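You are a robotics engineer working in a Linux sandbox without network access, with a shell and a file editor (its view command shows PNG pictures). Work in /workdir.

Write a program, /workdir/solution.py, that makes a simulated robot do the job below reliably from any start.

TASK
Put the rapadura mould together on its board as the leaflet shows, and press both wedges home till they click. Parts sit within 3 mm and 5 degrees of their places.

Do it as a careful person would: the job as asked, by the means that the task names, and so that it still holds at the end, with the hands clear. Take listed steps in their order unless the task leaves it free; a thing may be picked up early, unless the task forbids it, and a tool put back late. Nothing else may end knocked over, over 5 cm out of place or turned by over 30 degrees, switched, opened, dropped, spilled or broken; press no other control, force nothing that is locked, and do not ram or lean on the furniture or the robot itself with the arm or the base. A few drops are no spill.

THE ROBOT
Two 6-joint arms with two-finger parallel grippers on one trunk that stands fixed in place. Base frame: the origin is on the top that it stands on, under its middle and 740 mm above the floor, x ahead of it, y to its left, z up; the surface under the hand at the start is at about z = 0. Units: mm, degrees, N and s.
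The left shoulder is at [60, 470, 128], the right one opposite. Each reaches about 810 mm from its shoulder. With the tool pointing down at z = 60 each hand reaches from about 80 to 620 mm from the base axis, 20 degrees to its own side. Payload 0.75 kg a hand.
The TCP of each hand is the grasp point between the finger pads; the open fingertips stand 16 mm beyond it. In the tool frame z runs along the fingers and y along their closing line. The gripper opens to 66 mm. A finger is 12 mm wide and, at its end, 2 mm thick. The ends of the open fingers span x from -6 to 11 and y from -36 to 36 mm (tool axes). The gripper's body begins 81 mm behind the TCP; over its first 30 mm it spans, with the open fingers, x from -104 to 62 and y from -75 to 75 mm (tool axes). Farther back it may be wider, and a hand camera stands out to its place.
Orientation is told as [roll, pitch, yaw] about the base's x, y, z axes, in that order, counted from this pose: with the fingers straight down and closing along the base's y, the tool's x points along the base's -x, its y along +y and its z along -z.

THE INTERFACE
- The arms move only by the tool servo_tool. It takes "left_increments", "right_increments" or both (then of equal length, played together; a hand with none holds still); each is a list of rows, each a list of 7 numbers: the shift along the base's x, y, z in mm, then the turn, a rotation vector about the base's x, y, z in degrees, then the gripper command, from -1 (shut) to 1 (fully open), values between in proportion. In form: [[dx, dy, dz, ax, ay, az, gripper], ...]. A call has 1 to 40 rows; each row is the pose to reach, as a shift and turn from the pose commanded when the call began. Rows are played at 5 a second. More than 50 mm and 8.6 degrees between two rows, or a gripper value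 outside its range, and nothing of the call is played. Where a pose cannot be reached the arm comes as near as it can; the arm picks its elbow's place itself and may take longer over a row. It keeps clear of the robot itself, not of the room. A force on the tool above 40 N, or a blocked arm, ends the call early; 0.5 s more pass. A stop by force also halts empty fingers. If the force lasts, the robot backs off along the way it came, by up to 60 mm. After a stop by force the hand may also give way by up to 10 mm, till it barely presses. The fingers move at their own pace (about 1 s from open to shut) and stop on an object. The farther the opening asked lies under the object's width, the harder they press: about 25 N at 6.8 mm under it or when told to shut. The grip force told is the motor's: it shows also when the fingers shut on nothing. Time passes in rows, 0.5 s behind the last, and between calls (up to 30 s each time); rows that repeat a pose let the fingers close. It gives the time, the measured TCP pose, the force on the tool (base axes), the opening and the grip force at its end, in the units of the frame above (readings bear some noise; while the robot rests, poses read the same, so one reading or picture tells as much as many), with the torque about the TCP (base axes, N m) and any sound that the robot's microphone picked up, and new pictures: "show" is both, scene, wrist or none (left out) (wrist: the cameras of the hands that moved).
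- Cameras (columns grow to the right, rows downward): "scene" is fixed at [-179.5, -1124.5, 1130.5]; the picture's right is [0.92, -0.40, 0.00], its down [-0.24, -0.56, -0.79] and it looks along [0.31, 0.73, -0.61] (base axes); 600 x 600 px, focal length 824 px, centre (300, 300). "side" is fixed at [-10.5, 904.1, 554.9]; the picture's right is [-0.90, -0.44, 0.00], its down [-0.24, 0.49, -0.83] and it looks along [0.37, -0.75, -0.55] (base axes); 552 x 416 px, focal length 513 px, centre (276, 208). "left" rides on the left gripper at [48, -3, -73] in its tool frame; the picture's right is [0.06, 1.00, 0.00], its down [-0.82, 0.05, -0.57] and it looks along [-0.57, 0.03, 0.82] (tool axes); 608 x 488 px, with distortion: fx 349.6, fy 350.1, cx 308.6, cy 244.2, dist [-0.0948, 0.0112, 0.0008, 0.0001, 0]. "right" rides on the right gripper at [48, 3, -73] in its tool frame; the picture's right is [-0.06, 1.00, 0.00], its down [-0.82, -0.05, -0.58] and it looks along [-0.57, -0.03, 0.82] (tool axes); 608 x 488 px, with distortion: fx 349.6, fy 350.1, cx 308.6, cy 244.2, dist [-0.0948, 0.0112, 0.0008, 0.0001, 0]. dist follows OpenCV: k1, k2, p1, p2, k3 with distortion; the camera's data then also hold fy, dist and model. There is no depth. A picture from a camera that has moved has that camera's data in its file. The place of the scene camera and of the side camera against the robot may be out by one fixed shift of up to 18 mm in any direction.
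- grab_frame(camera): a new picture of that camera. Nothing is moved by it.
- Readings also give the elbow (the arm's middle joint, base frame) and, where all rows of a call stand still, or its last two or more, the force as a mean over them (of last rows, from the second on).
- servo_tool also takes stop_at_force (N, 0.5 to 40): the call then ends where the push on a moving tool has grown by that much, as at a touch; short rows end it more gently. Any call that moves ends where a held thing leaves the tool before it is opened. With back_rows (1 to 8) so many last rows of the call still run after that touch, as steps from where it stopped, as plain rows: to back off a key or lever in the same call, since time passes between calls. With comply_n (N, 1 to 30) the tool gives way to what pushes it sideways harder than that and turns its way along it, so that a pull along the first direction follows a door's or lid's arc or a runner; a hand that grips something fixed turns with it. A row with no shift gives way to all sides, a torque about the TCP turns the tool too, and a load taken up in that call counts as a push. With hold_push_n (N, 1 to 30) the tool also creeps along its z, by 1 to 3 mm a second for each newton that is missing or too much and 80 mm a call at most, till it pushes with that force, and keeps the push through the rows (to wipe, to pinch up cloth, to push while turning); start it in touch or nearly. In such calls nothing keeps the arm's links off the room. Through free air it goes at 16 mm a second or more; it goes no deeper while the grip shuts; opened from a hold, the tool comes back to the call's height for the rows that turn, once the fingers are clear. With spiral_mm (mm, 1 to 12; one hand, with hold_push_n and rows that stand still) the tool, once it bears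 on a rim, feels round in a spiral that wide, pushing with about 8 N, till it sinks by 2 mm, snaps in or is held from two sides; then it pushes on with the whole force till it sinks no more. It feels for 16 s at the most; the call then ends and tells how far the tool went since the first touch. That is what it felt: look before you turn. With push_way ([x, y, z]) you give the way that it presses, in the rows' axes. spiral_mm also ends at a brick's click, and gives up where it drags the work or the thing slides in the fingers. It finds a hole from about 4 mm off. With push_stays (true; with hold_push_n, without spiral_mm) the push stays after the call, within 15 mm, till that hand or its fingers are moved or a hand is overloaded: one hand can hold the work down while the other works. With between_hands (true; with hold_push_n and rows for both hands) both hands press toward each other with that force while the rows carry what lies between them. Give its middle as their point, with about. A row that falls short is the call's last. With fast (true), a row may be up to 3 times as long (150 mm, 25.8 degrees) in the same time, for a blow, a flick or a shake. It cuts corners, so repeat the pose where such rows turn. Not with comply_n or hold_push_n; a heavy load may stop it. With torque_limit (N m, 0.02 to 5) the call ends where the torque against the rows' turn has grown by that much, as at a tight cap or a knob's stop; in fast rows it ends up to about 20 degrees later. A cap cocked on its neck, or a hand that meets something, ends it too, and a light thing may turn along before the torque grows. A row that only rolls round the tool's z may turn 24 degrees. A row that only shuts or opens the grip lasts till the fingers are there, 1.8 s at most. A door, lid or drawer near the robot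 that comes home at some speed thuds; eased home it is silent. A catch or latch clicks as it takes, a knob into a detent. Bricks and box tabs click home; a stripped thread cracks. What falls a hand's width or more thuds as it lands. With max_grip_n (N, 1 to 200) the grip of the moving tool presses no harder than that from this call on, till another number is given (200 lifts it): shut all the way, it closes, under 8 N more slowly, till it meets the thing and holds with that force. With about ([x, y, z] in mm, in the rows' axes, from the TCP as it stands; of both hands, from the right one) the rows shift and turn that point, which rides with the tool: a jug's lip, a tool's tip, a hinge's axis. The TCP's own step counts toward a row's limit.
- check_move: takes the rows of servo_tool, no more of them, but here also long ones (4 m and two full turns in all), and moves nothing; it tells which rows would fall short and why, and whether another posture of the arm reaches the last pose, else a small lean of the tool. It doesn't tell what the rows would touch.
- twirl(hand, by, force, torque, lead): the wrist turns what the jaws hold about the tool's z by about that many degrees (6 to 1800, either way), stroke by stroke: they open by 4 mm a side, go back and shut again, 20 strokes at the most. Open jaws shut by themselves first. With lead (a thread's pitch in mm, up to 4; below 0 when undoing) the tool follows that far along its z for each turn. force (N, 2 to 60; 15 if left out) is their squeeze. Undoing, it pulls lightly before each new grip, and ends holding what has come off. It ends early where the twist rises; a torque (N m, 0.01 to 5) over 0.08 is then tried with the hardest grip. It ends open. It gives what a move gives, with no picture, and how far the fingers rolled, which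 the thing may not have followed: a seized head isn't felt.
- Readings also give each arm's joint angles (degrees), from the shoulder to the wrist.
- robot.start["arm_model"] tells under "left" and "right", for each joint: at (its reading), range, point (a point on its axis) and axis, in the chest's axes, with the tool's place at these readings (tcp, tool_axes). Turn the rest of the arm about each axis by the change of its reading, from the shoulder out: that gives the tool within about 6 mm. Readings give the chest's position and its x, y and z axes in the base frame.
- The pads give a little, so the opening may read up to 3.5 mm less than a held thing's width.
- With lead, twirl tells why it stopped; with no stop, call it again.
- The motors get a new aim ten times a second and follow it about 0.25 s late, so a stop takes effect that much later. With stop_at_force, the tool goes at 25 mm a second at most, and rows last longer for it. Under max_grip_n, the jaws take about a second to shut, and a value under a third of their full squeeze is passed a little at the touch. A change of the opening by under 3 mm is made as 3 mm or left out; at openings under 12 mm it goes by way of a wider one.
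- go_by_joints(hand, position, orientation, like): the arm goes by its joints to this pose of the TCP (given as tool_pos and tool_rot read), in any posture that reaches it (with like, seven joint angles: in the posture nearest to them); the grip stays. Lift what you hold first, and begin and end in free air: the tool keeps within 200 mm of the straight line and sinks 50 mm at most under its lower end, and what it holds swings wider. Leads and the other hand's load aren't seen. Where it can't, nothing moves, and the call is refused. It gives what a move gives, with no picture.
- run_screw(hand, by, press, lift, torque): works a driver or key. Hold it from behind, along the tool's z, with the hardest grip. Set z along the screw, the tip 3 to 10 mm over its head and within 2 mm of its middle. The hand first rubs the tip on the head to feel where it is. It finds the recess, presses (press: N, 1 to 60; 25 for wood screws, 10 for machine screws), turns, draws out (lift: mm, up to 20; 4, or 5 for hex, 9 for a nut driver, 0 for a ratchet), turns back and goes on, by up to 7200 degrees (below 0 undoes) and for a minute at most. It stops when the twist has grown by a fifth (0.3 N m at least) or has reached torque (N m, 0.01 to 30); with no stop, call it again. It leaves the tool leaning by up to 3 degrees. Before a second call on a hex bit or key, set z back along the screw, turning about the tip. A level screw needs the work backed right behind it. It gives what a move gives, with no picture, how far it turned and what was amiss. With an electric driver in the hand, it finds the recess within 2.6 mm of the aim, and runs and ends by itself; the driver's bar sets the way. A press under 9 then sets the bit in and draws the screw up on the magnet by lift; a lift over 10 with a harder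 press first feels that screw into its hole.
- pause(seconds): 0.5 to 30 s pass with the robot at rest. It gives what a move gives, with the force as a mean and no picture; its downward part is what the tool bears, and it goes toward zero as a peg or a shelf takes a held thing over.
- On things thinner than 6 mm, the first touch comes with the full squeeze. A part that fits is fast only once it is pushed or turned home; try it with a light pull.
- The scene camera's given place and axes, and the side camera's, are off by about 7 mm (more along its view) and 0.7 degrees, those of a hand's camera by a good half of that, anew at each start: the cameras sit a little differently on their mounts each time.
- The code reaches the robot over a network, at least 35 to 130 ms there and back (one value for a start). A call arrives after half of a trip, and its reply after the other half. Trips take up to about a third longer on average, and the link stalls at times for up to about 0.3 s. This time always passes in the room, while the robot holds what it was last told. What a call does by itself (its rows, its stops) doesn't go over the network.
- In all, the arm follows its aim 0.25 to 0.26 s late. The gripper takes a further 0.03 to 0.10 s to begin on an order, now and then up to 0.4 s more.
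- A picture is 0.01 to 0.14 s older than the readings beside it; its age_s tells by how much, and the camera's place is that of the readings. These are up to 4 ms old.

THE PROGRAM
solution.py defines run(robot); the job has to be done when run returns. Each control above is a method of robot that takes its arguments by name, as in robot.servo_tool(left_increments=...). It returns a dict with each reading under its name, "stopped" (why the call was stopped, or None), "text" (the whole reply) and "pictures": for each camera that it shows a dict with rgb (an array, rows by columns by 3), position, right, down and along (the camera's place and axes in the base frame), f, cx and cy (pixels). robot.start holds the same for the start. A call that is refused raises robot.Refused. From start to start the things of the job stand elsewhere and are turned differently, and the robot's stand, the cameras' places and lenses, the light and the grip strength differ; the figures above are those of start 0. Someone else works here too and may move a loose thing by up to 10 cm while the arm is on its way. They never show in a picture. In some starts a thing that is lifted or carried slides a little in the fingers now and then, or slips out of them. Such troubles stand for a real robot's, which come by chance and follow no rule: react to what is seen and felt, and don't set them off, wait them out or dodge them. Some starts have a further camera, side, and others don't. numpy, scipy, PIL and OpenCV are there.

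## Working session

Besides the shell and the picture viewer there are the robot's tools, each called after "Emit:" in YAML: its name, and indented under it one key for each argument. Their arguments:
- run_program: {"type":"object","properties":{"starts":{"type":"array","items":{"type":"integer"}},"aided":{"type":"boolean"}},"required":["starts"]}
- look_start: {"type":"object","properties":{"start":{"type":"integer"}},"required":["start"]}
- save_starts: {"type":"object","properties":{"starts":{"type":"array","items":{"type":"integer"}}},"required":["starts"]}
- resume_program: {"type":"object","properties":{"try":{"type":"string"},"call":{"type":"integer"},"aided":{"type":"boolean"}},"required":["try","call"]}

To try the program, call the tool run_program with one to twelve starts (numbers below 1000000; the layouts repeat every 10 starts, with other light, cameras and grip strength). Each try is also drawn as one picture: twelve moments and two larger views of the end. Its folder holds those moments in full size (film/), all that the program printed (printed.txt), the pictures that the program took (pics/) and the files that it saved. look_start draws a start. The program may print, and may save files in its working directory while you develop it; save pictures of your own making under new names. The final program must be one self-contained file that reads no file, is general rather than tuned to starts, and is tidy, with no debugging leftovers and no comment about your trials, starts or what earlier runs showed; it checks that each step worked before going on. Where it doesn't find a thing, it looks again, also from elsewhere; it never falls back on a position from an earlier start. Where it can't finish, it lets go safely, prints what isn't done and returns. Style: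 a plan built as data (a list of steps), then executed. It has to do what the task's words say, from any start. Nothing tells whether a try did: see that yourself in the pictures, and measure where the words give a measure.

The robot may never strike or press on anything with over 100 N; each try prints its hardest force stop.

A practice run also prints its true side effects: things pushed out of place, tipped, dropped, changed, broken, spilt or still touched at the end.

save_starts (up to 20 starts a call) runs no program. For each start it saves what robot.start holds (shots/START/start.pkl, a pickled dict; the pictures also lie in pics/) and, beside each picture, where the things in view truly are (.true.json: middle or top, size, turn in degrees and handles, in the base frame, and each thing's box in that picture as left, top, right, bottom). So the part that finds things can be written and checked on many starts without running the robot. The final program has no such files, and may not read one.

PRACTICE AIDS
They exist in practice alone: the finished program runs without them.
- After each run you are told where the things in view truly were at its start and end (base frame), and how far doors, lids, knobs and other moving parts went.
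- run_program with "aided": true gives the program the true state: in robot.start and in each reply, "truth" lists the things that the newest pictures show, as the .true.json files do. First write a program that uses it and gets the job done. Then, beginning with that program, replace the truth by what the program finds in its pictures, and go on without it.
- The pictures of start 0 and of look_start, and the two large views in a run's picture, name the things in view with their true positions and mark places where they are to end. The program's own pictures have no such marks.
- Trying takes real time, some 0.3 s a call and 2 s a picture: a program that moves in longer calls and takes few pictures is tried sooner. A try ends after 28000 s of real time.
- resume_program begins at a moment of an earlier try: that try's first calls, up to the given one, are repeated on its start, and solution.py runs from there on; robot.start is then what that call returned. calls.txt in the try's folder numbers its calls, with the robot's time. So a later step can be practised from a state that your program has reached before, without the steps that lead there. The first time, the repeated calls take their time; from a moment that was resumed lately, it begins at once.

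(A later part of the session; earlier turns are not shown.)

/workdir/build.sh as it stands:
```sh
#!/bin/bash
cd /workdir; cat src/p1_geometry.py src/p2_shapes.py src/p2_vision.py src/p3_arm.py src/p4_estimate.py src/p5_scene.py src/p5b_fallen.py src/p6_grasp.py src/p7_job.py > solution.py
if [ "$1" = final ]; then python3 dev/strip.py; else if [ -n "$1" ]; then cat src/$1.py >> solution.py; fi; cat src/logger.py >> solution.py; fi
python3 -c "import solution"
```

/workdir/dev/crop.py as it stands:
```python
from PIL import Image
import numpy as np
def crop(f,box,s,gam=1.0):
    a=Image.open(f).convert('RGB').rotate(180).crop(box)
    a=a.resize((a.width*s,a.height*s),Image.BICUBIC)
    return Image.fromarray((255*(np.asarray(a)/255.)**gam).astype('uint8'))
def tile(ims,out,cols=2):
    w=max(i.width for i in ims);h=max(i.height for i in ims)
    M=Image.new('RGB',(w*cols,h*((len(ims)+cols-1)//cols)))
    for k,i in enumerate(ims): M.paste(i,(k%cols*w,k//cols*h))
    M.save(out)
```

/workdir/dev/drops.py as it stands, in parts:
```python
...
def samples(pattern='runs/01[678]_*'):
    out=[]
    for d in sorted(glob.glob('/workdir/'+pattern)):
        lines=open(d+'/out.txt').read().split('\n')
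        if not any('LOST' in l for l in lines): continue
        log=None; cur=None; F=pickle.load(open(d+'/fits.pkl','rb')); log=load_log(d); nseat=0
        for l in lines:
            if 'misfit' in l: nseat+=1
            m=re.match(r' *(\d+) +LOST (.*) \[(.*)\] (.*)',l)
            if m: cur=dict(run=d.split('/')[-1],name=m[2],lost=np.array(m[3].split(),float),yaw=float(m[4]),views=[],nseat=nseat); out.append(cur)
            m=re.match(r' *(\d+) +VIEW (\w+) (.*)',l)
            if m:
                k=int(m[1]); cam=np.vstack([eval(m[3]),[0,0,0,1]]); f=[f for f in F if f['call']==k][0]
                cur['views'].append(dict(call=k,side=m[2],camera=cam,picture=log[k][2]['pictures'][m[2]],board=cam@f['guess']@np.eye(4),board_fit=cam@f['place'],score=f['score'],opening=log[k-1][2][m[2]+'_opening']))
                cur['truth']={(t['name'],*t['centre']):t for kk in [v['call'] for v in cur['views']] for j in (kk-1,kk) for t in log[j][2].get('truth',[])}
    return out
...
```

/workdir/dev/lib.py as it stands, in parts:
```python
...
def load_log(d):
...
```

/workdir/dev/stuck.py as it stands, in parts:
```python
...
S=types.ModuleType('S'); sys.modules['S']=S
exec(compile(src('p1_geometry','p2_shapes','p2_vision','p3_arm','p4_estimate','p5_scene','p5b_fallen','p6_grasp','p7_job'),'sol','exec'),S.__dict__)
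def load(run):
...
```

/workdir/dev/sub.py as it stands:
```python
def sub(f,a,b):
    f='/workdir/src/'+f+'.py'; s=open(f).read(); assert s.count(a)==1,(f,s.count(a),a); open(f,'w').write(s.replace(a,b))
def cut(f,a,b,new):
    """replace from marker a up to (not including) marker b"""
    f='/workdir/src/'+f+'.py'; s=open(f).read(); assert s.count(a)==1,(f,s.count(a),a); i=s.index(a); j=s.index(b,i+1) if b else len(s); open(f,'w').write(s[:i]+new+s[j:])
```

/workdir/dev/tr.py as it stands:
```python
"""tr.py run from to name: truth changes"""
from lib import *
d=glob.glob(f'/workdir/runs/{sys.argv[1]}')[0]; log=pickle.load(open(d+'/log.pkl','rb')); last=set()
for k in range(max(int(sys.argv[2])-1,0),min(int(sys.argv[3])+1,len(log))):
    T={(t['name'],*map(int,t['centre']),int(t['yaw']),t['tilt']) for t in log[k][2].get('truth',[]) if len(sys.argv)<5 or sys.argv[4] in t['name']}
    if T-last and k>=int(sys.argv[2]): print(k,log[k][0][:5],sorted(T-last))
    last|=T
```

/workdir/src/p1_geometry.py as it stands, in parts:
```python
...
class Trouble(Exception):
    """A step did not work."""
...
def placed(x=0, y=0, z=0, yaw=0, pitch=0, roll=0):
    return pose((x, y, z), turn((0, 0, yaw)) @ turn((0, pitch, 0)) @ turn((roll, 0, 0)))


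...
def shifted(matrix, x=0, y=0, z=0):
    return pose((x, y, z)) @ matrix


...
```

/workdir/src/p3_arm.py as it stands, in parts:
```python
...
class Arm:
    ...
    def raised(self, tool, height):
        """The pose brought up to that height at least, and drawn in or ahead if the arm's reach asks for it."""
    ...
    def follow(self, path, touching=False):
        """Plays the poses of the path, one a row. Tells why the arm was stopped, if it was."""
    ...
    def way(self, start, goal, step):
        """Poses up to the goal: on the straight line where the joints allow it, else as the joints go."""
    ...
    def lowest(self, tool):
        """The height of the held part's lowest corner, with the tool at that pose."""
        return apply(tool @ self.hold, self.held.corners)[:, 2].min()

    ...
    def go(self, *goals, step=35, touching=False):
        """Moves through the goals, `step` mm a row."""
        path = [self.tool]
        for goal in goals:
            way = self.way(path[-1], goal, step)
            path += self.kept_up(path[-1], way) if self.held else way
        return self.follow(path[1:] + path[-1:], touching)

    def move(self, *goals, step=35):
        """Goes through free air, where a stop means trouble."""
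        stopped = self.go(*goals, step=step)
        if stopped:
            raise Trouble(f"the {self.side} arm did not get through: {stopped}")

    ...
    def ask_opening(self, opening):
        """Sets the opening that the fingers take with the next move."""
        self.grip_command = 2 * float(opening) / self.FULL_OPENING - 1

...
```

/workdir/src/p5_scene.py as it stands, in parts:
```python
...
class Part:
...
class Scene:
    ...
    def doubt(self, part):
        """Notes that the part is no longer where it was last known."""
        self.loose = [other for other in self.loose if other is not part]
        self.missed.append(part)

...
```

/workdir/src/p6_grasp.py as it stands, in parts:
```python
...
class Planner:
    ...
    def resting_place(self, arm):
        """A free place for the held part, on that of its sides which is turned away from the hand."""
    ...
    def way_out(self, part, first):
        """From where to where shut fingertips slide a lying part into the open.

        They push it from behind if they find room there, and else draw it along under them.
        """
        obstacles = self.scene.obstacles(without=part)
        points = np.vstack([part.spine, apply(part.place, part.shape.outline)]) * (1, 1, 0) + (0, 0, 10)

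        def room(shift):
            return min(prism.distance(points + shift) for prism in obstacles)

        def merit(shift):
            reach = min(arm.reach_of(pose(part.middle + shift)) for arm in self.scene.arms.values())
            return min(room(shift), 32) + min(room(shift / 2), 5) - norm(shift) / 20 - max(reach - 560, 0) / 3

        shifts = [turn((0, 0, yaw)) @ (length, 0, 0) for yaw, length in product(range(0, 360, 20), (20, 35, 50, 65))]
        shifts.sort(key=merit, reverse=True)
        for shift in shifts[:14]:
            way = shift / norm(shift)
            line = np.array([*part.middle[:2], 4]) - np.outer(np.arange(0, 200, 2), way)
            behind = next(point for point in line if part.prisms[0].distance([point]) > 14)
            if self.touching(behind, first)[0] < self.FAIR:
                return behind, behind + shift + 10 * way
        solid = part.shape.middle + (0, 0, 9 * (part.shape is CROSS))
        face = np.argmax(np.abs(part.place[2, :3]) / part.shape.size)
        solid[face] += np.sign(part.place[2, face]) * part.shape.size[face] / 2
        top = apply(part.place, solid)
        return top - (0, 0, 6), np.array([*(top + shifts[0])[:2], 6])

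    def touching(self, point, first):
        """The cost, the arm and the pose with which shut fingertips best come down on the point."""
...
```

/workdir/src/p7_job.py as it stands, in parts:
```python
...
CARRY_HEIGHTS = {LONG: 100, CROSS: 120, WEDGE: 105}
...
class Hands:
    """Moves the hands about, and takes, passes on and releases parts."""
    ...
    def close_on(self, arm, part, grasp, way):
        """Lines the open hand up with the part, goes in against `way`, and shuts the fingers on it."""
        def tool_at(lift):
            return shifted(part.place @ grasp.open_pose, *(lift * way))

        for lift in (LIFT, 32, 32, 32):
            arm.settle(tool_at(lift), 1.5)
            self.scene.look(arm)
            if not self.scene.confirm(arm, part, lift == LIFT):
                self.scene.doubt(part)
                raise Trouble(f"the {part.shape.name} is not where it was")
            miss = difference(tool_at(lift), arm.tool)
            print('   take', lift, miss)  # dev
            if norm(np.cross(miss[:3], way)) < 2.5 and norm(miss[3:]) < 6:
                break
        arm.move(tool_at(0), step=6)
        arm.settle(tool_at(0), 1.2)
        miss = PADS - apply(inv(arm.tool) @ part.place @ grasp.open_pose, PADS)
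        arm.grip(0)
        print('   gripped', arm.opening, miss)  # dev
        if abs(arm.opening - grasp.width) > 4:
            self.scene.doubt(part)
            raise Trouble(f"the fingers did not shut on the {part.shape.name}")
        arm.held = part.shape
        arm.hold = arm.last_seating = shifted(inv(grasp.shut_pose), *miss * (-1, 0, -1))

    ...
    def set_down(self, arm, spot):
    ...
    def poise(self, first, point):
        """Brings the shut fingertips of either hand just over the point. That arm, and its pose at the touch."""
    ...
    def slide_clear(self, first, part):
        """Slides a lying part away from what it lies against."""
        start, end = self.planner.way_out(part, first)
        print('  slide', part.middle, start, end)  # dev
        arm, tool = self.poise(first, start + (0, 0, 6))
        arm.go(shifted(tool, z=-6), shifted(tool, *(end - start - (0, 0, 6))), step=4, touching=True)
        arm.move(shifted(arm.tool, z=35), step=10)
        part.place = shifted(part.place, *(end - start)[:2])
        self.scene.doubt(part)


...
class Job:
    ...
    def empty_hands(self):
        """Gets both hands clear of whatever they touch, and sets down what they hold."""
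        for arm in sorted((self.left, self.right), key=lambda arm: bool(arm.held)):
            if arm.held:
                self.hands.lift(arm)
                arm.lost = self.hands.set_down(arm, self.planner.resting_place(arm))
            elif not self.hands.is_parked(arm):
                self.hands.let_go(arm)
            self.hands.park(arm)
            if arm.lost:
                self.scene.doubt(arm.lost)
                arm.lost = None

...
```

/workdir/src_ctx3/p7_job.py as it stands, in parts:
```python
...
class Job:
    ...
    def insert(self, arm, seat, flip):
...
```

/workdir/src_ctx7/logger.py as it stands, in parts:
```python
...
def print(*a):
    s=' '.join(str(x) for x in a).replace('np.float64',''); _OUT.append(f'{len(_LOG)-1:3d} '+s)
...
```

```bash
cd /workdir/dev; python3 - <<'E'
from sub import *
sub('p6_grasp','''        """From where to where shut fingertips slide a lying part into the open.
''','''        """The points through which shut fingertips slide a lying part into the open.
''')
sub('p6_grasp','''                return behind, behind + shift + 10 * way
''','''                return [behind, behind + shift + 10 * way]
''')
sub('p6_grasp','''        return top - (0, 0, 6), np.array([*(top + shifts[0])[:2], 6])
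''','''        return [top, top - (0, 0, 6), np.array([*(top + shifts[0])[:2], 6])]
''')
cut('p7_job','        start, end = self.planner.way_out','        self.scene.doubt(part)\n\n\nclass Placing','''        points = self.planner.way_out(part, first)
        print('  slide', part.middle, np.array(points))  # dev
        arm, tool = self.poise(first, points[0])
        arm.go(*(shifted(tool, *(point - points[0])) for point in points), step=4, touching=True)
        arm.move(shifted(arm.tool, z=35), step=10)
        part.place = shifted(part.place, *(points[-1] - points[0])[:2])
''')
sub('p7_job','''                arm.lost = self.hands.set_down(arm, self.planner.resting_place(arm))
''','''                self.scene.doubt(self.hands.set_down(arm, self.planner.resting_place(arm)))
''')
E
cat > ../src/x_drop3.py <<'E'

_lift=Hands.lift; _take=Hands.take; _state={}
_run0=run
def run(robot):
    rng=np.random.default_rng(int(abs(robot.start['pictures']['left']['rgb'].astype(int).sum())))
    _state.update(rng=rng,todo={int(rng.integers(0,3)),int(rng.integers(3,5)),int(rng.integers(5,7)),int(rng.integers(7,9))},now=False)
    _run0(robot)
def take(self,arm,part,grasp):
    n=len(self.scene.filled); _state['now']=n in _state['todo']; _state['todo'].discard(n); _state['w']=grasp.width
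    try: _take(self,arm,part,grasp)
    finally: _state['now']=False
def lift(arm):
    if not _state['now']: return _lift(arm)
    rng=_state['rng']; rise=max(CARRY_HEIGHTS[arm.held]-arm.lowest(arm.tool),0)
    top=arm.raised(arm.tool,arm.tool[2,3]+rise); to=np.array([330,150])-top[:2,3]; far=arm.raised(shifted(top,*(110*to/norm(to))),0)@placed(yaw=rng.normal()*12)
    path=[arm.tool]+arm.way(arm.tool,top,20)+arm.way(top,far,20)
    k=int(rng.integers(0,len(path)-3))
    if k: arm.go(*path[1:k+1],step=21)
    arm.lost=Part(arm.held,arm.tool@arm.hold); arm.held=None; arm.ask_opening(_state['w']+6); arm.follow(path[k+1:k+4])
    raise Trouble('forced drop')
Hands.take=take; Hands.lift=staticmethod(lift)
E
cat >> stuck.py <<'E'
E
python3 - <<'E'
import sys; sys.argv=['x']
from stuck import *
for r in ('025_start8','025_start20'):
    job,part=load(r); t=time.time(); P=job.planner.way_out(part,job.right); print(part.middle,P,time.time()-t); c,a,T=job.planner.touching(P[0],job.right); print(c,a.side,T[:3,2])
E
cd ..; ./build.sh x_drop3
```

```text
[509.87 -32.46  10.25] [array([509.79, -32.53,  20.9 ]), array([509.79, -32.53,  14.9 ]), array([460.  , -74.31,   6.  ])] 1.6423699855804443
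21.78402417920173 right [ 0.41 -0.   -0.91]
[513.58  73.58   3.73] [array([506.29,  32.22,   4.  ]), array([516.71,  91.31,   4.  ])] 0.23635411262512207
8.379382321879376 left [ 0.18 -0.1  -0.98]
```

Emit:
run_program:
  starts: [0,1,4,8,9,13,16,24,2,5]
  aided: true

```text
start 0: the program ran to its end; ended at 1157 s after 666 calls; force stops 0; side effects: none; picture: runs/027_start0/film.png
truly, at the start (base frame, mm): long slat middle [391.0, 372.0, 21.0], turned -13.0 degrees; long slat middle [352.0, 455.0, 21.0], turned -6.0 degrees; long slat middle [444.0, 538.0, 21.0], turned 13.0 degrees; cross slat middle [191.0, -52.0, 18.0], turned -72.0 degrees; cross slat middle [281.0, -154.0, 18.0], turned -94.0 degrees; cross slat middle [357.0, -166.0, 18.0], turned -92.0 degrees; cross slat middle [409.0, -197.0, 18.0], turned -102.0 degrees; wedge middle [493.0, -91.0, 37.0], turned -86.0 degrees; wedge middle [497.0, -145.0, 37.0], turned -86.0 degrees; wedge holder middle [495.0, -112.0, 11.0], turned -86.0 degrees; leaflet middle [687.0, 148.0, 133.0], turned -86.0 degrees
truly, at the end (base frame, mm): long slat middle [436.0, 150.0, 46.0], turned -90.0 degrees; long slat middle [370.0, 150.0, 46.0], turned -90.0 degrees; long slat middle [304.0, 150.0, 46.0], turned -90.0 degrees; cross slat middle [371.0, 45.0, 48.0], turned 0.0 degrees; cross slat middle [370.0, 185.0, 48.0], turned -180.0 degrees; cross slat middle [370.0, 115.0, 48.0], turned 0.0 degrees; cross slat middle [370.0, 255.0, 48.0], turned -180.0 degrees; wedge middle [337.0, 27.0, 61.0], turned -90.0 degrees; wedge middle [403.0, 27.0, 61.0], turned -90.0 degrees; wedge holder middle [495.0, -113.0, 11.0], turned -85.0 degrees
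665 clear the hands
666 The mould is together, and both wedges have clicked.

start 1: the program ran to its end; ended at 1108 s after 604 calls; force stops 0; side effects: none; picture: runs/027_start1/film.png
truly, at the start (base frame, mm): long slat middle [348.0, 397.0, 21.0], turned 1.0 degrees; long slat middle [351.0, 469.0, 21.0], turned 1.0 degrees; long slat middle [453.0, 532.0, 21.0], turned -6.0 degrees; cross slat middle [172.0, -160.0, 18.0], turned -122.0 degrees; cross slat middle [311.0, -138.0, 18.0], turned -108.0 degrees; cross slat middle [403.0, -197.0, 18.0], turned -91.0 degrees; cross slat middle [434.0, -160.0, 18.0], turned -90.0 degrees; wedge middle [502.0, -146.0, 37.0], turned -61.0 degrees; wedge middle [528.0, -194.0, 37.0], turned -61.0 degrees; wedge holder middle [512.0, -165.0, 11.0], turned -61.0 degrees; leaflet middle [665.0, 135.0, 133.0], turned -87.0 degrees
truly, at the end (base frame, mm): long slat middle [370.0, 151.0, 46.0], turned -90.0 degrees; long slat middle [304.0, 151.0, 46.0], turned -90.0 degrees; long slat middle [436.0, 151.0, 46.0], turned -90.0 degrees; cross slat middle [369.0, 185.0, 48.0], turned 180.0 degrees; cross slat middle [369.0, 115.0, 48.0], turned 180.0 degrees; cross slat middle [370.0, 46.0, 48.0], turned 0.0 degrees; cross slat middle [370.0, 255.0, 48.0], turned 180.0 degrees; wedge middle [403.0, 27.0, 61.0], turned -90.0 degrees; wedge middle [337.0, 27.0, 61.0], turned -90.0 degrees; wedge holder middle [512.0, -165.0, 11.0], turned -62.0 degrees
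603 clear the hands
604 The mould is together, and both wedges have clicked.

start 4: the program ran to its end; ended at 990 s after 546 calls; force stops 0; side effects: none; picture: runs/027_start4/film.png
truly, at the start (base frame, mm): long slat middle [328.0, 357.0, 21.0], turned 5.0 degrees; long slat middle [376.0, 453.0, 21.0], turned 2.0 degrees; long slat middle [341.0, 544.0, 21.0], turned 11.0 degrees; cross slat middle [99.0, -71.0, 18.0], turned -92.0 degrees; cross slat middle [168.0, -96.0, 18.0], turned -71.0 degrees; cross slat middle [273.0, -154.0, 18.0], turned -85.0 degrees; cross slat middle [392.0, -194.0, 18.0], turned -72.0 degrees; wedge middle [471.0, -8.0, 37.0], turned -108.0 degrees; wedge middle [454.0, -59.0, 37.0], turned -108.0 degrees; wedge holder middle [465.0, -28.0, 11.0], turned -108.0 degrees; leaflet middle [638.0, 197.0, 133.0], turned -93.0 degrees
truly, at the end (base frame, mm): long slat middle [386.0, 150.0, 46.0], turned 90.0 degrees; long slat middle [320.0, 151.0, 46.0], turned -90.0 degrees; long slat middle [254.0, 151.0, 46.0], turned -90.0 degrees; cross slat middle [320.0, 255.0, 48.0], turned 0.0 degrees; cross slat middle [320.0, 45.0, 48.0], turned 0.0 degrees; cross slat middle [319.0, 186.0, 48.0], turned 0.0 degrees; cross slat middle [319.0, 116.0, 48.0], turned 0.0 degrees; wedge middle [353.0, 27.0, 61.0], turned -90.0 degrees; wedge middle [287.0, 27.0, 61.0], turned -90.0 degrees; rapadura block middle [658.0, -385.0, 51.0], turned -82.0 degrees
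545 clear the hands
546 The mould is together, and both wedges have clicked.

start 8: the program ran to its end; ended at 1219 s after 620 calls; force stops 0; side effects: none; picture: runs/027_start8/film.png
truly, at the start (base frame, mm): long slat middle [311.0, 364.0, 21.0], turned 6.0 degrees; long slat middle [341.0, 437.0, 21.0], turned 0.0 degrees; long slat middle [337.0, 478.0, 21.0], turned 3.0 degrees; cross slat middle [113.0, -137.0, 18.0], turned -103.0 degrees; cross slat middle [181.0, -157.0, 18.0], turned -100.0 degrees; cross slat middle [268.0, -139.0, 18.0], turned -70.0 degrees; cross slat middle [395.0, -161.0, 18.0], turned -60.0 degrees; wedge middle [524.0, -97.0, 37.0], turned -91.0 degrees; wedge middle [523.0, -151.0, 37.0], turned -91.0 degrees; wedge holder middle [523.0, -118.0, 11.0], turned -91.0 degrees; leaflet middle [622.0, 192.0, 133.0], turned -91.0 degrees
truly, at the end (base frame, mm): long slat middle [386.0, 150.0, 46.0], turned 90.0 degrees; long slat middle [320.0, 150.0, 46.0], turned -90.0 degrees; long slat middle [254.0, 150.0, 46.0], turned -90.0 degrees; cross slat middle [320.0, 255.0, 48.0], turned -180.0 degrees; cross slat middle [319.0, 115.0, 48.0], turned -180.0 degrees; cross slat middle [319.0, 185.0, 48.0], turned 0.0 degrees; cross slat middle [320.0, 45.0, 48.0], turned 0.0 degrees; wedge middle [353.0, 27.0, 61.0], turned -90.0 degrees; wedge middle [287.0, 27.0, 61.0], turned -90.0 degrees; rapadura block middle [658.0, -385.0, 51.0], turned -82.0 degrees; wedge holder middle [523.0, -119.0, 11.0], turned -91.0 degrees; leaflet middle [622.0, 192.0, 133.0], turned -91.0 degrees
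619 clear the hands
620 The mould is together, and both wedges have clicked.

start 9: the program ran to its end; ended at 1164 s after 630 calls; force stops 0; side effects: none; picture: runs/027_start9/film.png
truly, at the start (base frame, mm): long slat middle [345.0, 361.0, 21.0], turned -4.0 degrees; long slat middle [309.0, 433.0, 21.0], turned -11.0 degrees; long slat middle [400.0, 531.0, 21.0], turned -3.0 degrees; cross slat middle [127.0, -67.0, 18.0], turned -72.0 degrees; cross slat middle [253.0, -155.0, 18.0], turned -88.0 degrees; cross slat middle [212.0, -152.0, 18.0], turned -88.0 degrees; cross slat middle [468.0, -107.0, 18.0], turned -110.0 degrees; wedge middle [550.0, -64.0, 37.0], turned -83.0 degrees; wedge middle [557.0, -117.0, 37.0], turned -83.0 degrees; rapadura block middle [658.0, -385.0, 51.0], turned -82.0 degrees; rapadura block middle [655.0, -420.0, 17.0], turned -93.0 degrees; rapadura block middle [660.0, -350.0, 17.0], turned -86.0 degrees; leaflet middle [626.0, 218.0, 133.0], turned -85.0 degrees
truly, at the end (base frame, mm): long slat middle [320.0, 150.0, 46.0], turned -90.0 degrees; long slat middle [386.0, 150.0, 46.0], turned -90.0 degrees; long slat middle [254.0, 150.0, 46.0], turned -90.0 degrees; cross slat middle [319.0, 255.0, 48.0], turned 0.0 degrees; cross slat middle [320.0, 185.0, 48.0], turned 180.0 degrees; cross slat middle [320.0, 46.0, 48.0], turned 0.0 degrees; cross slat middle [320.0, 115.0, 48.0], turned 0.0 degrees; wedge middle [353.0, 27.0, 61.0], turned -90.0 degrees; wedge middle [287.0, 27.0, 61.0], turned -90.0 degrees; rapadura block middle [658.0, -385.0, 51.0], turned -82.0 degrees; leaflet middle [626.0, 218.0, 133.0], turned -85.0 degrees; rapadura block middle [655.0, -420.0, 17.0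], turned -93.0 degrees
629 clear the hands
630 The mould is together, and both wedges have clicked.

start 13: the program ran to its end; ended at 976 s after 561 calls; force stops 0; side effects: none; picture: runs/027_start13/film.png
truly, at the start (base frame, mm): long slat middle [328.0, 348.0, 21.0], turned -1.0 degrees; long slat middle [459.0, 423.0, 21.0], turned 8.0 degrees; long slat middle [437.0, 539.0, 21.0], turned 10.0 degrees; cross slat middle [211.0, -189.0, 18.0], turned -114.0 degrees; cross slat middle [337.0, -159.0, 18.0], turned -80.0 degrees; cross slat middle [409.0, -191.0, 18.0], turned -91.0 degrees; cross slat middle [461.0, -138.0, 18.0], turned -87.0 degrees; wedge middle [520.0, -37.0, 37.0], turned -99.0 degrees; wedge middle [512.0, -90.0, 37.0], turned -99.0 degrees; wedge holder middle [517.0, -58.0, 11.0], turned -99.0 degrees; leaflet middle [694.0, 76.0, 133.0], turned -95.0 degrees
truly, at the end (base frame, mm): long slat middle [304.0, 150.0, 46.0], turned 90.0 degrees; long slat middle [436.0, 149.0, 46.0], turned -90.0 degrees; long slat middle [370.0, 150.0, 46.0], turned -90.0 degrees; cross slat middle [370.0, 115.0, 48.0], turned 180.0 degrees; cross slat middle [370.0, 185.0, 48.0], turned 0.0 degrees; cross slat middle [370.0, 45.0, 48.0], turned 180.0 degrees; cross slat middle [370.0, 255.0, 48.0], turned 0.0 degrees; wedge middle [403.0, 27.0, 61.0], turned -90.0 degrees; wedge middle [337.0, 27.0, 61.0], turned -90.0 degrees
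560 clear the hands
561 The mould is together, and both wedges have clicked.

start 16: the program ran to its end; ended at 975 s after 549 calls; force stops 0; side effects: none; picture: runs/027_start16/film.png
truly, at the start (base frame, mm): long slat middle [354.0, 375.0, 21.0], turned 3.0 degrees; long slat middle [374.0, 442.0, 21.0], turned -1.0 degrees; long slat middle [358.0, 521.0, 21.0], turned -13.0 degrees; cross slat middle [131.0, -106.0, 18.0], turned -128.0 degrees; cross slat middle [225.0, -160.0, 18.0], turned -95.0 degrees; cross slat middle [440.0, -170.0, 18.0], turned -85.0 degrees; cross slat middle [281.0, -155.0, 18.0], turned -87.0 degrees; wedge middle [555.0, -104.0, 37.0], turned -126.0 degrees; wedge middle [524.0, -148.0, 37.0], turned -126.0 degrees; wedge holder middle [543.0, -122.0, 11.0], turned -126.0 degrees; leaflet middle [637.0, 172.0, 133.0], turned -94.0 degrees
truly, at the end (base frame, mm): long slat middle [320.0, 151.0, 46.0], turned 90.0 degrees; long slat middle [254.0, 151.0, 46.0], turned -90.0 degrees; long slat middle [386.0, 151.0, 46.0], turned -90.0 degrees; cross slat middle [321.0, 45.0, 48.0], turned 0.0 degrees; cross slat middle [319.0, 186.0, 48.0], turned -180.0 degrees; cross slat middle [319.0, 256.0, 48.0], turned 0.0 degrees; cross slat middle [320.0, 116.0, 48.0], turned -180.0 degrees; wedge middle [287.0, 27.0, 61.0], turned -90.0 degrees; wedge middle [353.0, 27.0, 61.0], turned -90.0 degrees; rapadura block middle [658.0, -385.0, 51.0], turned -82.0 degrees
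548 clear the hands
549 The mould is together, and both wedges have clicked.

start 24: the program ran to its end; ended at 930 s after 519 calls; force stops 0; side effects: none; picture: runs/027_start24/film.png
truly, at the start (base frame, mm): long slat middle [328.0, 357.0, 21.0], turned 5.0 degrees; long slat middle [376.0, 453.0, 21.0], turned 2.0 degrees; long slat middle [341.0, 543.0, 21.0], turned 11.0 degrees; cross slat middle [98.0, -71.0, 18.0], turned -92.0 degrees; cross slat middle [168.0, -96.0, 18.0], turned -71.0 degrees; cross slat middle [272.0, -154.0, 18.0], turned -85.0 degrees; cross slat middle [392.0, -194.0, 18.0], turned -72.0 degrees; wedge middle [471.0, -8.0, 37.0], turned -108.0 degrees; wedge middle [454.0, -59.0, 37.0], turned -108.0 degrees; wedge holder middle [465.0, -28.0, 11.0], turned -108.0 degrees; leaflet middle [638.0, 197.0, 133.0], turned -93.0 degrees
truly, at the end (base frame, mm): long slat middle [386.0, 151.0, 46.0], turned 90.0 degrees; long slat middle [320.0, 151.0, 46.0], turned -90.0 degrees; long slat middle [254.0, 150.0, 46.0], turned -90.0 degrees; cross slat middle [319.0, 256.0, 48.0], turned 0.0 degrees; cross slat middle [320.0, 45.0, 48.0], turned 0.0 degrees; cross slat middle [319.0, 185.0, 48.0], turned -179.0 degrees; cross slat middle [320.0, 115.0, 48.0], turned 1.0 degrees; wedge middle [287.0, 27.0, 61.0], turned -90.0 degrees; wedge middle [353.0, 27.0, 61.0], turned -90.0 degrees; rapadura block middle [658.0, -385.0, 51.0], turned -82.0 degrees
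518 clear the hands
519 The mould is together, and both wedges have clicked.

start 2: the program ran to its end; ended at 1023 s after 588 calls; force stops 0; side effects: none; picture: runs/027_start2/film.png
truly, at the start (base frame, mm): long slat middle [341.0, 362.0, 21.0], turned 3.0 degrees; long slat middle [455.0, 434.0, 21.0], turned -13.0 degrees; long slat middle [402.0, 539.0, 21.0], turned -9.0 degrees; cross slat middle [165.0, -191.0, 18.0], turned -91.0 degrees; cross slat middle [253.0, -165.0, 18.0], turned -103.0 degrees; cross slat middle [316.0, -138.0, 18.0], turned -87.0 degrees; cross slat middle [429.0, -132.0, 18.0], turned -81.0 degrees; wedge middle [507.0, -131.0, 37.0], turned -94.0 degrees; wedge middle [503.0, -185.0, 37.0], turned -94.0 degrees; wedge holder middle [505.0, -153.0, 11.0], turned -94.0 degrees; leaflet middle [620.0, 141.0, 133.0], turned -93.0 degrees
truly, at the end (base frame, mm): long slat middle [320.0, 151.0, 46.0], turned 90.0 degrees; long slat middle [254.0, 151.0, 46.0], turned 90.0 degrees; long slat middle [386.0, 151.0, 46.0], turned -90.0 degrees; cross slat middle [320.0, 256.0, 48.0], turned -180.0 degrees; cross slat middle [319.0, 115.0, 48.0], turned 180.0 degrees; cross slat middle [319.0, 186.0, 48.0], turned 180.0 degrees; cross slat middle [319.0, 46.0, 48.0], turned 0.0 degrees; wedge middle [287.0, 27.0, 61.0], turned -90.0 degrees; wedge middle [353.0, 27.0, 61.0], turned -90.0 degrees; wedge holder middle [506.0, -153.0, 11.0], turned -93.0 degrees; rapadura block middle [658.0, -385.0, 51.0], turned -82.0 degrees
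587 clear the hands
588 The mould is together, and both wedges have clicked.

start 5: the program ran to its end; ended at 950 s after 545 calls; force stops 0; side effects: none; picture: runs/027_start5/film.png
truly, at the start (base frame, mm): long slat middle [322.0, 376.0, 21.0], turned -14.0 degrees; long slat middle [395.0, 465.0, 21.0], turned -1.0 degrees; long slat middle [393.0, 523.0, 21.0], turned -2.0 degrees; cross slat middle [113.0, -142.0, 18.0], turned -90.0 degrees; cross slat middle [191.0, -143.0, 18.0], turned -83.0 degrees; cross slat middle [242.0, -133.0, 18.0], turned -88.0 degrees; cross slat middle [294.0, -141.0, 18.0], turned -80.0 degrees; wedge middle [463.0, -91.0, 37.0], turned -92.0 degrees; wedge middle [461.0, -145.0, 37.0], turned -92.0 degrees; wedge holder middle [462.0, -113.0, 11.0], turned -92.0 degrees; leaflet middle [657.0, 151.0, 133.0], turned -92.0 degrees
truly, at the end (base frame, mm): long slat middle [386.0, 151.0, 46.0], turned -90.0 degrees; long slat middle [253.0, 150.0, 46.0], turned -90.0 degrees; long slat middle [320.0, 150.0, 46.0], turned -90.0 degrees; cross slat middle [319.0, 45.0, 48.0], turned -180.0 degrees; cross slat middle [320.0, 255.0, 48.0], turned -180.0 degrees; cross slat middle [319.0, 185.0, 48.0], turned -180.0 degrees; cross slat middle [319.0, 115.0, 48.0], turned 0.0 degrees; wedge middle [353.0, 27.0, 61.0], turned -90.0 degrees; wedge middle [287.0, 27.0, 61.0], turned -90.0 degrees; wedge holder middle [463.0, -113.0, 11.0], turned -93.0 degrees; rapadura block middle [658.0, -385.0, 51.0], turned -82.0 degrees
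544 clear the hands
545 The mould is together, and both wedges have clicked.
```

```bash
cd /workdir; for d in runs/027_start*; do echo == $d; grep -E "TROUBLE|slide |aside|stopped in|out of reach|settle|relay" $d/out.txt | grep -v "forced drop" | cut -c1-130; done; cat > dev/pecks.py <<'E'
import glob,sys,re,collections
for pat in sys.argv[1:]:
    C=collections.Counter()
    for f in glob.glob(f'/workdir/runs/{pat}_start*/out.txt'):
        kind=None;n=0
        for l in open(f):
            m=re.match(r'\s*\d+ (stand long|lay cross|press wedge|recover|clear)',l)
            if m:
                if n: C[kind,n]+=1
                kind=m.group(1);n=0
            if ' peck ' in l: n+=1
    print(pat,sorted(C.items()))
E
python3 dev/pecks.py 023 025 027
```

```text
== runs/027_start0
361    !! stopped in row 6 (left hand): the held thing left the tool; the commanded pose is now the measured one None 0.0 [249.9 -
362 lay cross slat 3 into its notches: TROUBLE the cross slat has slipped out of the fingers
452    !! stopped in row 6 (right hand): the held thing left the tool; the commanded pose is now the measured one None 0.0 [ 420.2
453 lay cross slat 4 into its notches: TROUBLE the cross slat has slipped out of the fingers
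514    settle 5.220929405375819 [-1.5  2.5 -4.2  0.6  0.2 -0.1] [  5.4 -16.2   0.8]
519    settle 7.043773949305854 [-1.4  3.1 -5.8  1.2  0.4  0.2] [  5.  -16.7   0.9]
== runs/027_start1
315   slide [ 422.7 -196.4   14.4] [[ 427.6 -196.3   24.1]
332   aside right [ 447.1 -158.9   16.1] 45
356   slide [ 415.6 -193.2   13.3] [[ 434.  -297.6    4. ]
373   relay right [ 404.1 -171.9    6.3] [([-36.0, -14.0, 18.0], [0.0, 1.0, -0.0]), ([36.0, 0.0, 34.0], [0.0, 0.0, -1.0])]
== runs/027_start13
164    !! stopped in row 4 (left hand): the held thing left the tool; the commanded pose is now the measured one None 0.0 [ 326.5 
165 lay cross slat 1 into its notches: TROUBLE the cross slat has slipped out of the fingers
== runs/027_start16
225    settle 5.483984339190576 [-0.6 -1.3  5.3 -0.4  0.2 -0.1] [-2.5  7.7  0.2]
483   relay right [ 474.5 -182.2    3.7] [([-4.0, 0.0, 52.0], [1.0, 0.0, -0.1]), ([19.0, 0.0, 10.0], [-1.0, 0.0, 0.1]), ([11.0, 0.
== runs/027_start2
104   relay left [428.1 417.9   6.1] [([-3.0, 14.0, 20.0], [0.0, -1.0, -0.0]), ([73.0, -0.0, 7.0], [0.0, 0.0, 1.0]), ([3.0, 0.0, 3
418    settle 6.912536424429342 [-0.1  0.6 -6.8  0.8  0.2  0.1] [  3.5 -10.6  -0.5]
523   relay right [ 444.2 -187.4    4.2] [([-4.0, 0.0, 52.0], [1.0, 0.0, -0.1]), ([19.0, 0.0, 10.0], [-1.0, 0.0, 0.1]), ([11.0, 0.
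== runs/027_start24
== runs/027_start4
265    settle 5.094645032670593 [ 0.9 -1.   4.9 -0.4 -0.1  0. ] [  3.2 -12.7   2.1]
== runs/027_start5
361   relay right [ 212.1 -140.7    5.9] [([36.0, -14.0, 18.0], [0.0, 1.0, -0.0]), ([-36.0, 0.0, 34.0], [0.0, 0.0, -1.0])]
486   relay right [410.8 -91.7  14.7] [([10.0, 9.0, 51.0], [-0.0, -1.0, -0.0]), ([5.0, -8.0, 9.0], [0.0, 1.0, 0.3]), ([7.0, -0.0, 
== runs/027_start8
253    settle 35.39247189058681 [-30.3 -17.1  -1.7   0.2  -0.1  -4.2] [-0.8 -1.   0.3]
253 lay cross slat 3 into its notches: TROUBLE something is in the way of the left hand
381   slide [  82.3 -131.9    5.4] [[  48.3 -131.9    4. ]
398   slide [ 113.6 -131.9    5.9] [[  79.6 -131.9    4. ]
418   relay right [ 143.3 -130.6    5.9] [([-34.0, -14.0, 18.0], [0.3, 1.0, -0.0]), ([36.0, 0.0, 34.0], [0.0, 0.0, -1.0])]
536   slide [480.1 -83.9   3.9] [[ 505.1  -40.6    4. ]
558   relay right [ 466.6 -110.     3.6] [([-4.0, 0.0, 52.0], [1.0, 0.0, -0.1]), ([19.0, 0.0, 10.0], [-1.0, 0.0, 0.1]), ([11.0, 0.
== runs/027_start9
151 lay cross slat 1 into its notches: TROUBLE the left arm cannot reach [280. -16. 155.]
186   relay right [290.5 -65.4  40.4] [([36.0, 14.0, 18.0], [0.0, -1.0, -0.0]), ([-36.0, 0.0, 34.0], [0.0, 0.0, -1.0])]
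528    settle 5.304811911441899 [ 0.1  0.8  5.1  0.2 -0.7  0.2] [-5.8 -4.3  0.9]
564   relay right [501.7 -66.3  20.4] [([10.0, 9.0, 51.0], [-0.0, -1.0, -0.0]), ([5.0, -8.0, 9.0], [0.0, 1.0, 0.3]), ([5.0, 0.0, 5
023 [(('lay cross', 1), 34), (('lay cross', 2), 4), (('lay cross', 3), 1), (('lay cross', 5), 1), (('stand long', 1), 24), (('stand long', 2), 3), (('stand long', 3), 3)]
025 [(('lay cross', 1), 22), (('lay cross', 2), 4), (('lay cross', 3), 2), (('lay cross', 7), 3), (('stand long', 1), 23), (('stand long', 2), 3), (('stand long', 3), 2), (('stand long', 4), 2)]
027 [(('lay cross', 1), 38), (('lay cross', 2), 2), (('stand long', 1), 25), (('stand long', 2), 2), (('stand long', 3), 3)]
```

```bash
cd /workdir; awk '$1>=225 && $1<=300' runs/027_start8/out.txt | cut -c1-170 | head -30; echo; awk '$1>=128 && $1<=190' runs/027_start9/out.txt | cut -c1-170 | head -30; python3 - <<'E'
import pickle,numpy as np
np.set_printoptions(suppress=True,linewidth=200,precision=1)
for d,a,b in (('027_start8',246,255),('027_start9',146,156)):
    L=pickle.load(open('runs/'+d+'/log.pkl','rb')); print(d)
    for i in range(a,b):
        n,k,o=L[i]
        if n!='servo_tool': print(i,n); continue
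        side='left' if 'left_increments' in k else 'right'
        r=np.array(k[side+'_increments'])
        print(i,side,len(r),r[-1][:3],o[side+'_tool_pos'],o[side+'_tool_rot'],o[side+'_joint angles'])
E
```

```text
229      in seat 0.93 162 [-0.4  0.   0.2 -0.5  0.8 -0.1]
229 lay cross slat 3 into its notches
229   chose [ 396.3 -160.2   18. ] [ 34.6  -0.   34.1  43.5  -0.  174.7] 9.6
235    take 45 [-4.7 11.   1.5  0.3 -0.7  0.2]
238    take 32 [ 0.7 -0.2 -0.6  0.3 -0.3 -0. ]
243    gripped 10.8 [-0.5  0.8  0.1]
247       still 0.52 slid 0.59 [ 0.   0.3 -1.4 -0.1 -0.4 -0.2]
247       still 0.59 slid 0.68 [ 10.7   0.3 -25.9   0.1 -19.8  -0.1]
249       watch 0.25 143 [-10.8  -0.2  -0.7  -0.1  -1.    0.1]
253    settle 35.39247189058681 [-30.3 -17.1  -1.7   0.2  -0.1  -4.2] [-0.8 -1.   0.3]
253 lay cross slat 3 into its notches: TROUBLE something is in the way of the left hand
253 recover
270      in seat 0.94 166 [-0.4 -0.5  0.1 -0.4  0.5 -0.2]
272      in seat 0.92 168 [-0.4  0.1  0.4 -0.5  0.6 -0. ]
274      in seat 0.34 131 [ 0.8 -0.1 -2.7  0.1 -0.5  0. ]
276      in seat 0.39 224 [ 0.5 -0.1 40.4  2.  -0.1  0.2]
278      in seat 0.44 176 [ 1.4 -0.3 39.7  4.2  0.   0.1]
281      in seat 0.38 143 [ 0.3 -1.2  0.3 -0.5  0.2 -0.1]
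281 lay cross slat 3 into its notches
292      fallen? 0.84 617 [338.4 413.6  18.5] up [0.0, 0.01, 1.0]
297   found cross slat [((338.0), (413.0), (18.0), 178), ((114.0), (-136.0), (18.0), 77)]
297   chose [338.4 413.5  18. ] [-36.    0.   33.7   0.   -0.  180. ] 3.7

129    line up 2.34 [ 1.   1.8  9.6  0.2 -0.3  0. ]
131    line up 0.72 [-0.3  0.3 12.5  0.1 -0.1  0.1]
132    hover 0 1.29 [-2.  -0.7 10.5 -0.3  0.7 -0.2] [ 3.4 -6.  -2.2]
133    hover 0 1.09 [-1.7 -1.2 10.  -0.3  0.9 -0. ] [ 0.9 -3.9  0.5]
134    hover 0 0.49 [-0.7 -0.7  9.4 -0.3  0.8 -0. ] [ 3.3 -3.5 -0.2]
136    peck  0 [1.  0.8 0.2 0.7 0.1 0. ] [-1.7  4.7  4.2] 0.6
142      in seat 0.8 351 [-0.2 -0.2  0.3  0.4 -0.  -0.1]
142 lay cross slat 1 into its notches
142   chose [ 251.7 -155.5   18. ] [38.2  0.  32.6  0.  15.   0. ] 5.7
146    take 45 [ 0.5 -2.2 -0.5  0.4  0.1 -0.3]
149    gripped 11.2 [-0.9  0.6 -0.3]
151 lay cross slat 1 into its notches: TROUBLE the left arm cannot reach [280. -16. 155.]
151 recover
158      in seat 0.8 344 [-0.1  0.1  0.4  0.6  0.1  0.1]
160      in seat 0.8 351 [ 0.3  0.1  0.2  0.4  0.1 -0. ]
162      in seat 0.77 364 [-0.  -0.2  0.2  0.5  0.1 -0.1]
164      in seat 0.22 150 [ 0.2 -0.2 -0.2 -2.7  0.2  0. ]
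166      in seat 0.18 139 [-0.6  0.   0.2 -2.  -0.   0.1]
168      in seat 0.22 143 [-0.4  0.6  6.7 -0.3  0.3 -0. ]
170      in seat 0.26 123 [ 0.2  0.2 -1.6  0.9 -0.2  0. ]
170 lay cross slat 1 into its notches
186      fallen? 0.72 412 [ 466.7 -109.    18.2] up [0.0, -0.02, 1.0]
186      fallen? 0.78 858 [290.5 -65.4  40.4] up [-0.38, 0.93, -0.0]
186      fallen? 0.83 356 [125.4 -70.   17.5] up [-0.0, 0.0, 1.0]
186      fallen? 0.83 333 [ 210.5 -154.7   18. ] up [0.0, 0.01, 1.0]
186   found cross slat [((467.0), (-109.0), (18.0), 70), ((290.0), (-65.0), (40.0), -63), ((125.0), (-70.0), (18.0), 109), ((210.0), (-155.0), (18.0), 92)]
186   relay right [290.5 -65.4  40.4] [([36.0, 14.0, 18.0], [0.0, -1.0, -0.0]), ([-36.0, 0.0, 34.0], [0.0, 0.0, -1.0])]
027_start8
246 left 16 [-87.3 159.8   3.4] [284.3, 46.4, 149.6] [-1.3, -26.0, 1.2] [72.0, 18.0, 0.0, 84.6, -26.0, 70.0, 80.3]
247 grab_frame
248 right 17 [ 68.2 299.6  -8.9] [320.4, -104.8, 228.3] [-0.5, -41.7, 91.0] [41.7, -1.1, 0.0, 100.9, 37.0, 55.9, -63.8]
249 grab_frame
250 left 4 [ 24.7  21.4 -43.4] [307.1, 70.8, 120.1] [-1.1, -44.9, 7.2] [75.5, 19.4, 0.0, 96.1, -49.6, 66.1, 104.0]
251 left 2 [ 1.7 -0.4  1.6] [308.1, 70.4, 118.9] [-1.1, -45.3, 7.3] [75.5, 19.7, 0.0, 96.2, -50.2, 66.1, 104.6]
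252 left 2 [-0.2 -0.7 -0.1] [308.2, 70.2, 118.3] [-0.9, -45.3, 6.8] [75.5, 19.7, 0.0, 96.3, -50.2, 65.9, 104.4]
253 left 2 [ 0.2 -0.3  0.2] [308.3, 70.0, 118.1] [-1.0, -45.3, 6.9] [75.5, 19.8, 0.0, 96.3, -50.2, 65.8, 104.4]
254 right 1 [-3.  -3.5  7.1] [321.2, -103.8, 229.8] [-0.7, -41.8, 91.0] [41.7, -1.0, 0.0, 100.6, 36.9, 55.8, -63.6]
027_start9
146 grab_frame
147 left 9 [  1.6  -2.6 -46.1] [251.2, -118.3, 30.9] [-3.0, 14.6, 92.1] [71.6, 51.1, 0.0, 47.7, 1.3, 66.3, 163.7]
148 left 2 [-0.2 -1.   2.8] [249.5, -118.5, 29.1] [-2.5, 14.0, 91.9] [71.6, 51.7, 0.0, 46.8, 1.7, 67.3, 163.3]
149 left 2 [0. 0. 0.] [249.7, -118.2, 27.0] [-2.6, 14.1, 91.9] [71.6, 51.7, 0.0, 47.3, 1.7, 66.7, 163.3]
150 left 4 [ 1.2 -1.5 50.2] [250.2, -117.0, 50.5] [-2.9, 14.3, 92.2] [71.7, 50.2, 0.0, 45.6, 1.3, 69.6, 163.9]
151 left 14 [52.3 93.3 92. ] [303.7, -31.4, 152.2] [1.3, 14.3, 109.1] [62.9, 31.9, 0.0, 59.1, 3.3, 75.0, 171.3]
152 left 1 [ -0.5  -2.  -10.5] [303.3, -31.0, 153.1] [1.3, 14.3, 109.1] [62.9, 31.7, 0.0, 59.3, 3.4, 74.9, 171.3]
153 left 2 [0. 0. 0.] [303.3, -31.1, 153.4] [1.3, 14.4, 109.1] [62.9, 31.7, 0.0, 59.2, 3.4, 75.0, 171.3]
154 left 9 [-5.8 32.1 80.2] [299.1, -3.4, 221.5] [1.4, 14.6, 109.7] [61.9, 25.7, 0.0, 56.2, 3.5, 83.8, 171.4]
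155 left 2 [0. 0. 0.] [299.1, -3.1, 224.9] [1.4, 14.8, 109.7] [61.9, 25.7, 0.0, 55.6, 3.5, 84.2, 171.4]
```

```bash
cd /workdir; python3 - <<'E'
import sys; sys.path.insert(0,'dev')
from lib import *
import cv2
d='runs/027_start8'; log=load_log(d); F=pickle.load(open(d+'/fits.pkl','rb')); ims=[]
for k,pick in ((247,0),(247,'best'),(249,-1)):
    p=next(iter(log[k][2]['pictures'].values())); im=p['rgb'].copy(); fs=[f for f in F if f['call']==k and f['name']=='cross slat']
    f=max(fs,key=lambda f:f['score']) if pick=='best' else fs[pick]
    for u in f['px'].astype(float): cv2.circle(im,tuple(np.round(u*16).astype(int).tolist()),12,(0,0,255),-1,cv2.LINE_AA,4)
    im=np.ascontiguousarray(im[::-1,::-1]); cv2.putText(im,f"{k} {f['score']:.2f}/{f['count']}",(4,14),0,.5,(255,255,0),1); ims.append(Image.fromarray(im))
    if pick==0: print([(round(f['score'],2),f['count']) for f in fs])
tile(ims,'v/m.png',3)
E
cd dev; python3 tr.py 027_start8 243 260 cross
```

```text
[(0.52, 82), (0.59, 82), (0.59, 82), (0.62, 128), (0.61, 119), (0.48, 86), (0.43, 77), (0.6, 121), (0.44, 79), (0.4, 75), (0.31, 71), (0.42, 87), (0.54, 149), (0.56, 133), (0.37, 73), (0.41, 72), (0.62, 126), (0.39, 92), (0.42, 90), (0.39, 90), (0.41, 60), (0.64, 125), (0.68, 133), (0.35, 101), (0.34, 101), (0.37, 95), (0.44, 51), (0.65, 120), (0.64, 137)]
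243 servo [('cross slat', 396, -161, 18, -61, 1)]
244 servo [('cross slat', 396, -160, 34, -60, 1)]
245 servo [('cross slat', 392, -151, 136, -60, 1)]
246 servo [('cross slat', 329, 42, 133, -1, 1)]
248 servo [('cross slat', 329, 42, 134, -1, 1)]
250 servo [('cross slat', 355, 67, 122, 4, 19)]
251 servo [('cross slat', 356, 67, 121, 4, 19)]
252 servo [('cross slat', 356, 66, 120, 4, 19)]
259 servo [('cross slat', 366, 76, 164, 4, 19)]
260 servo [('cross slat', 335, 420, 166, 0, 19)]
```

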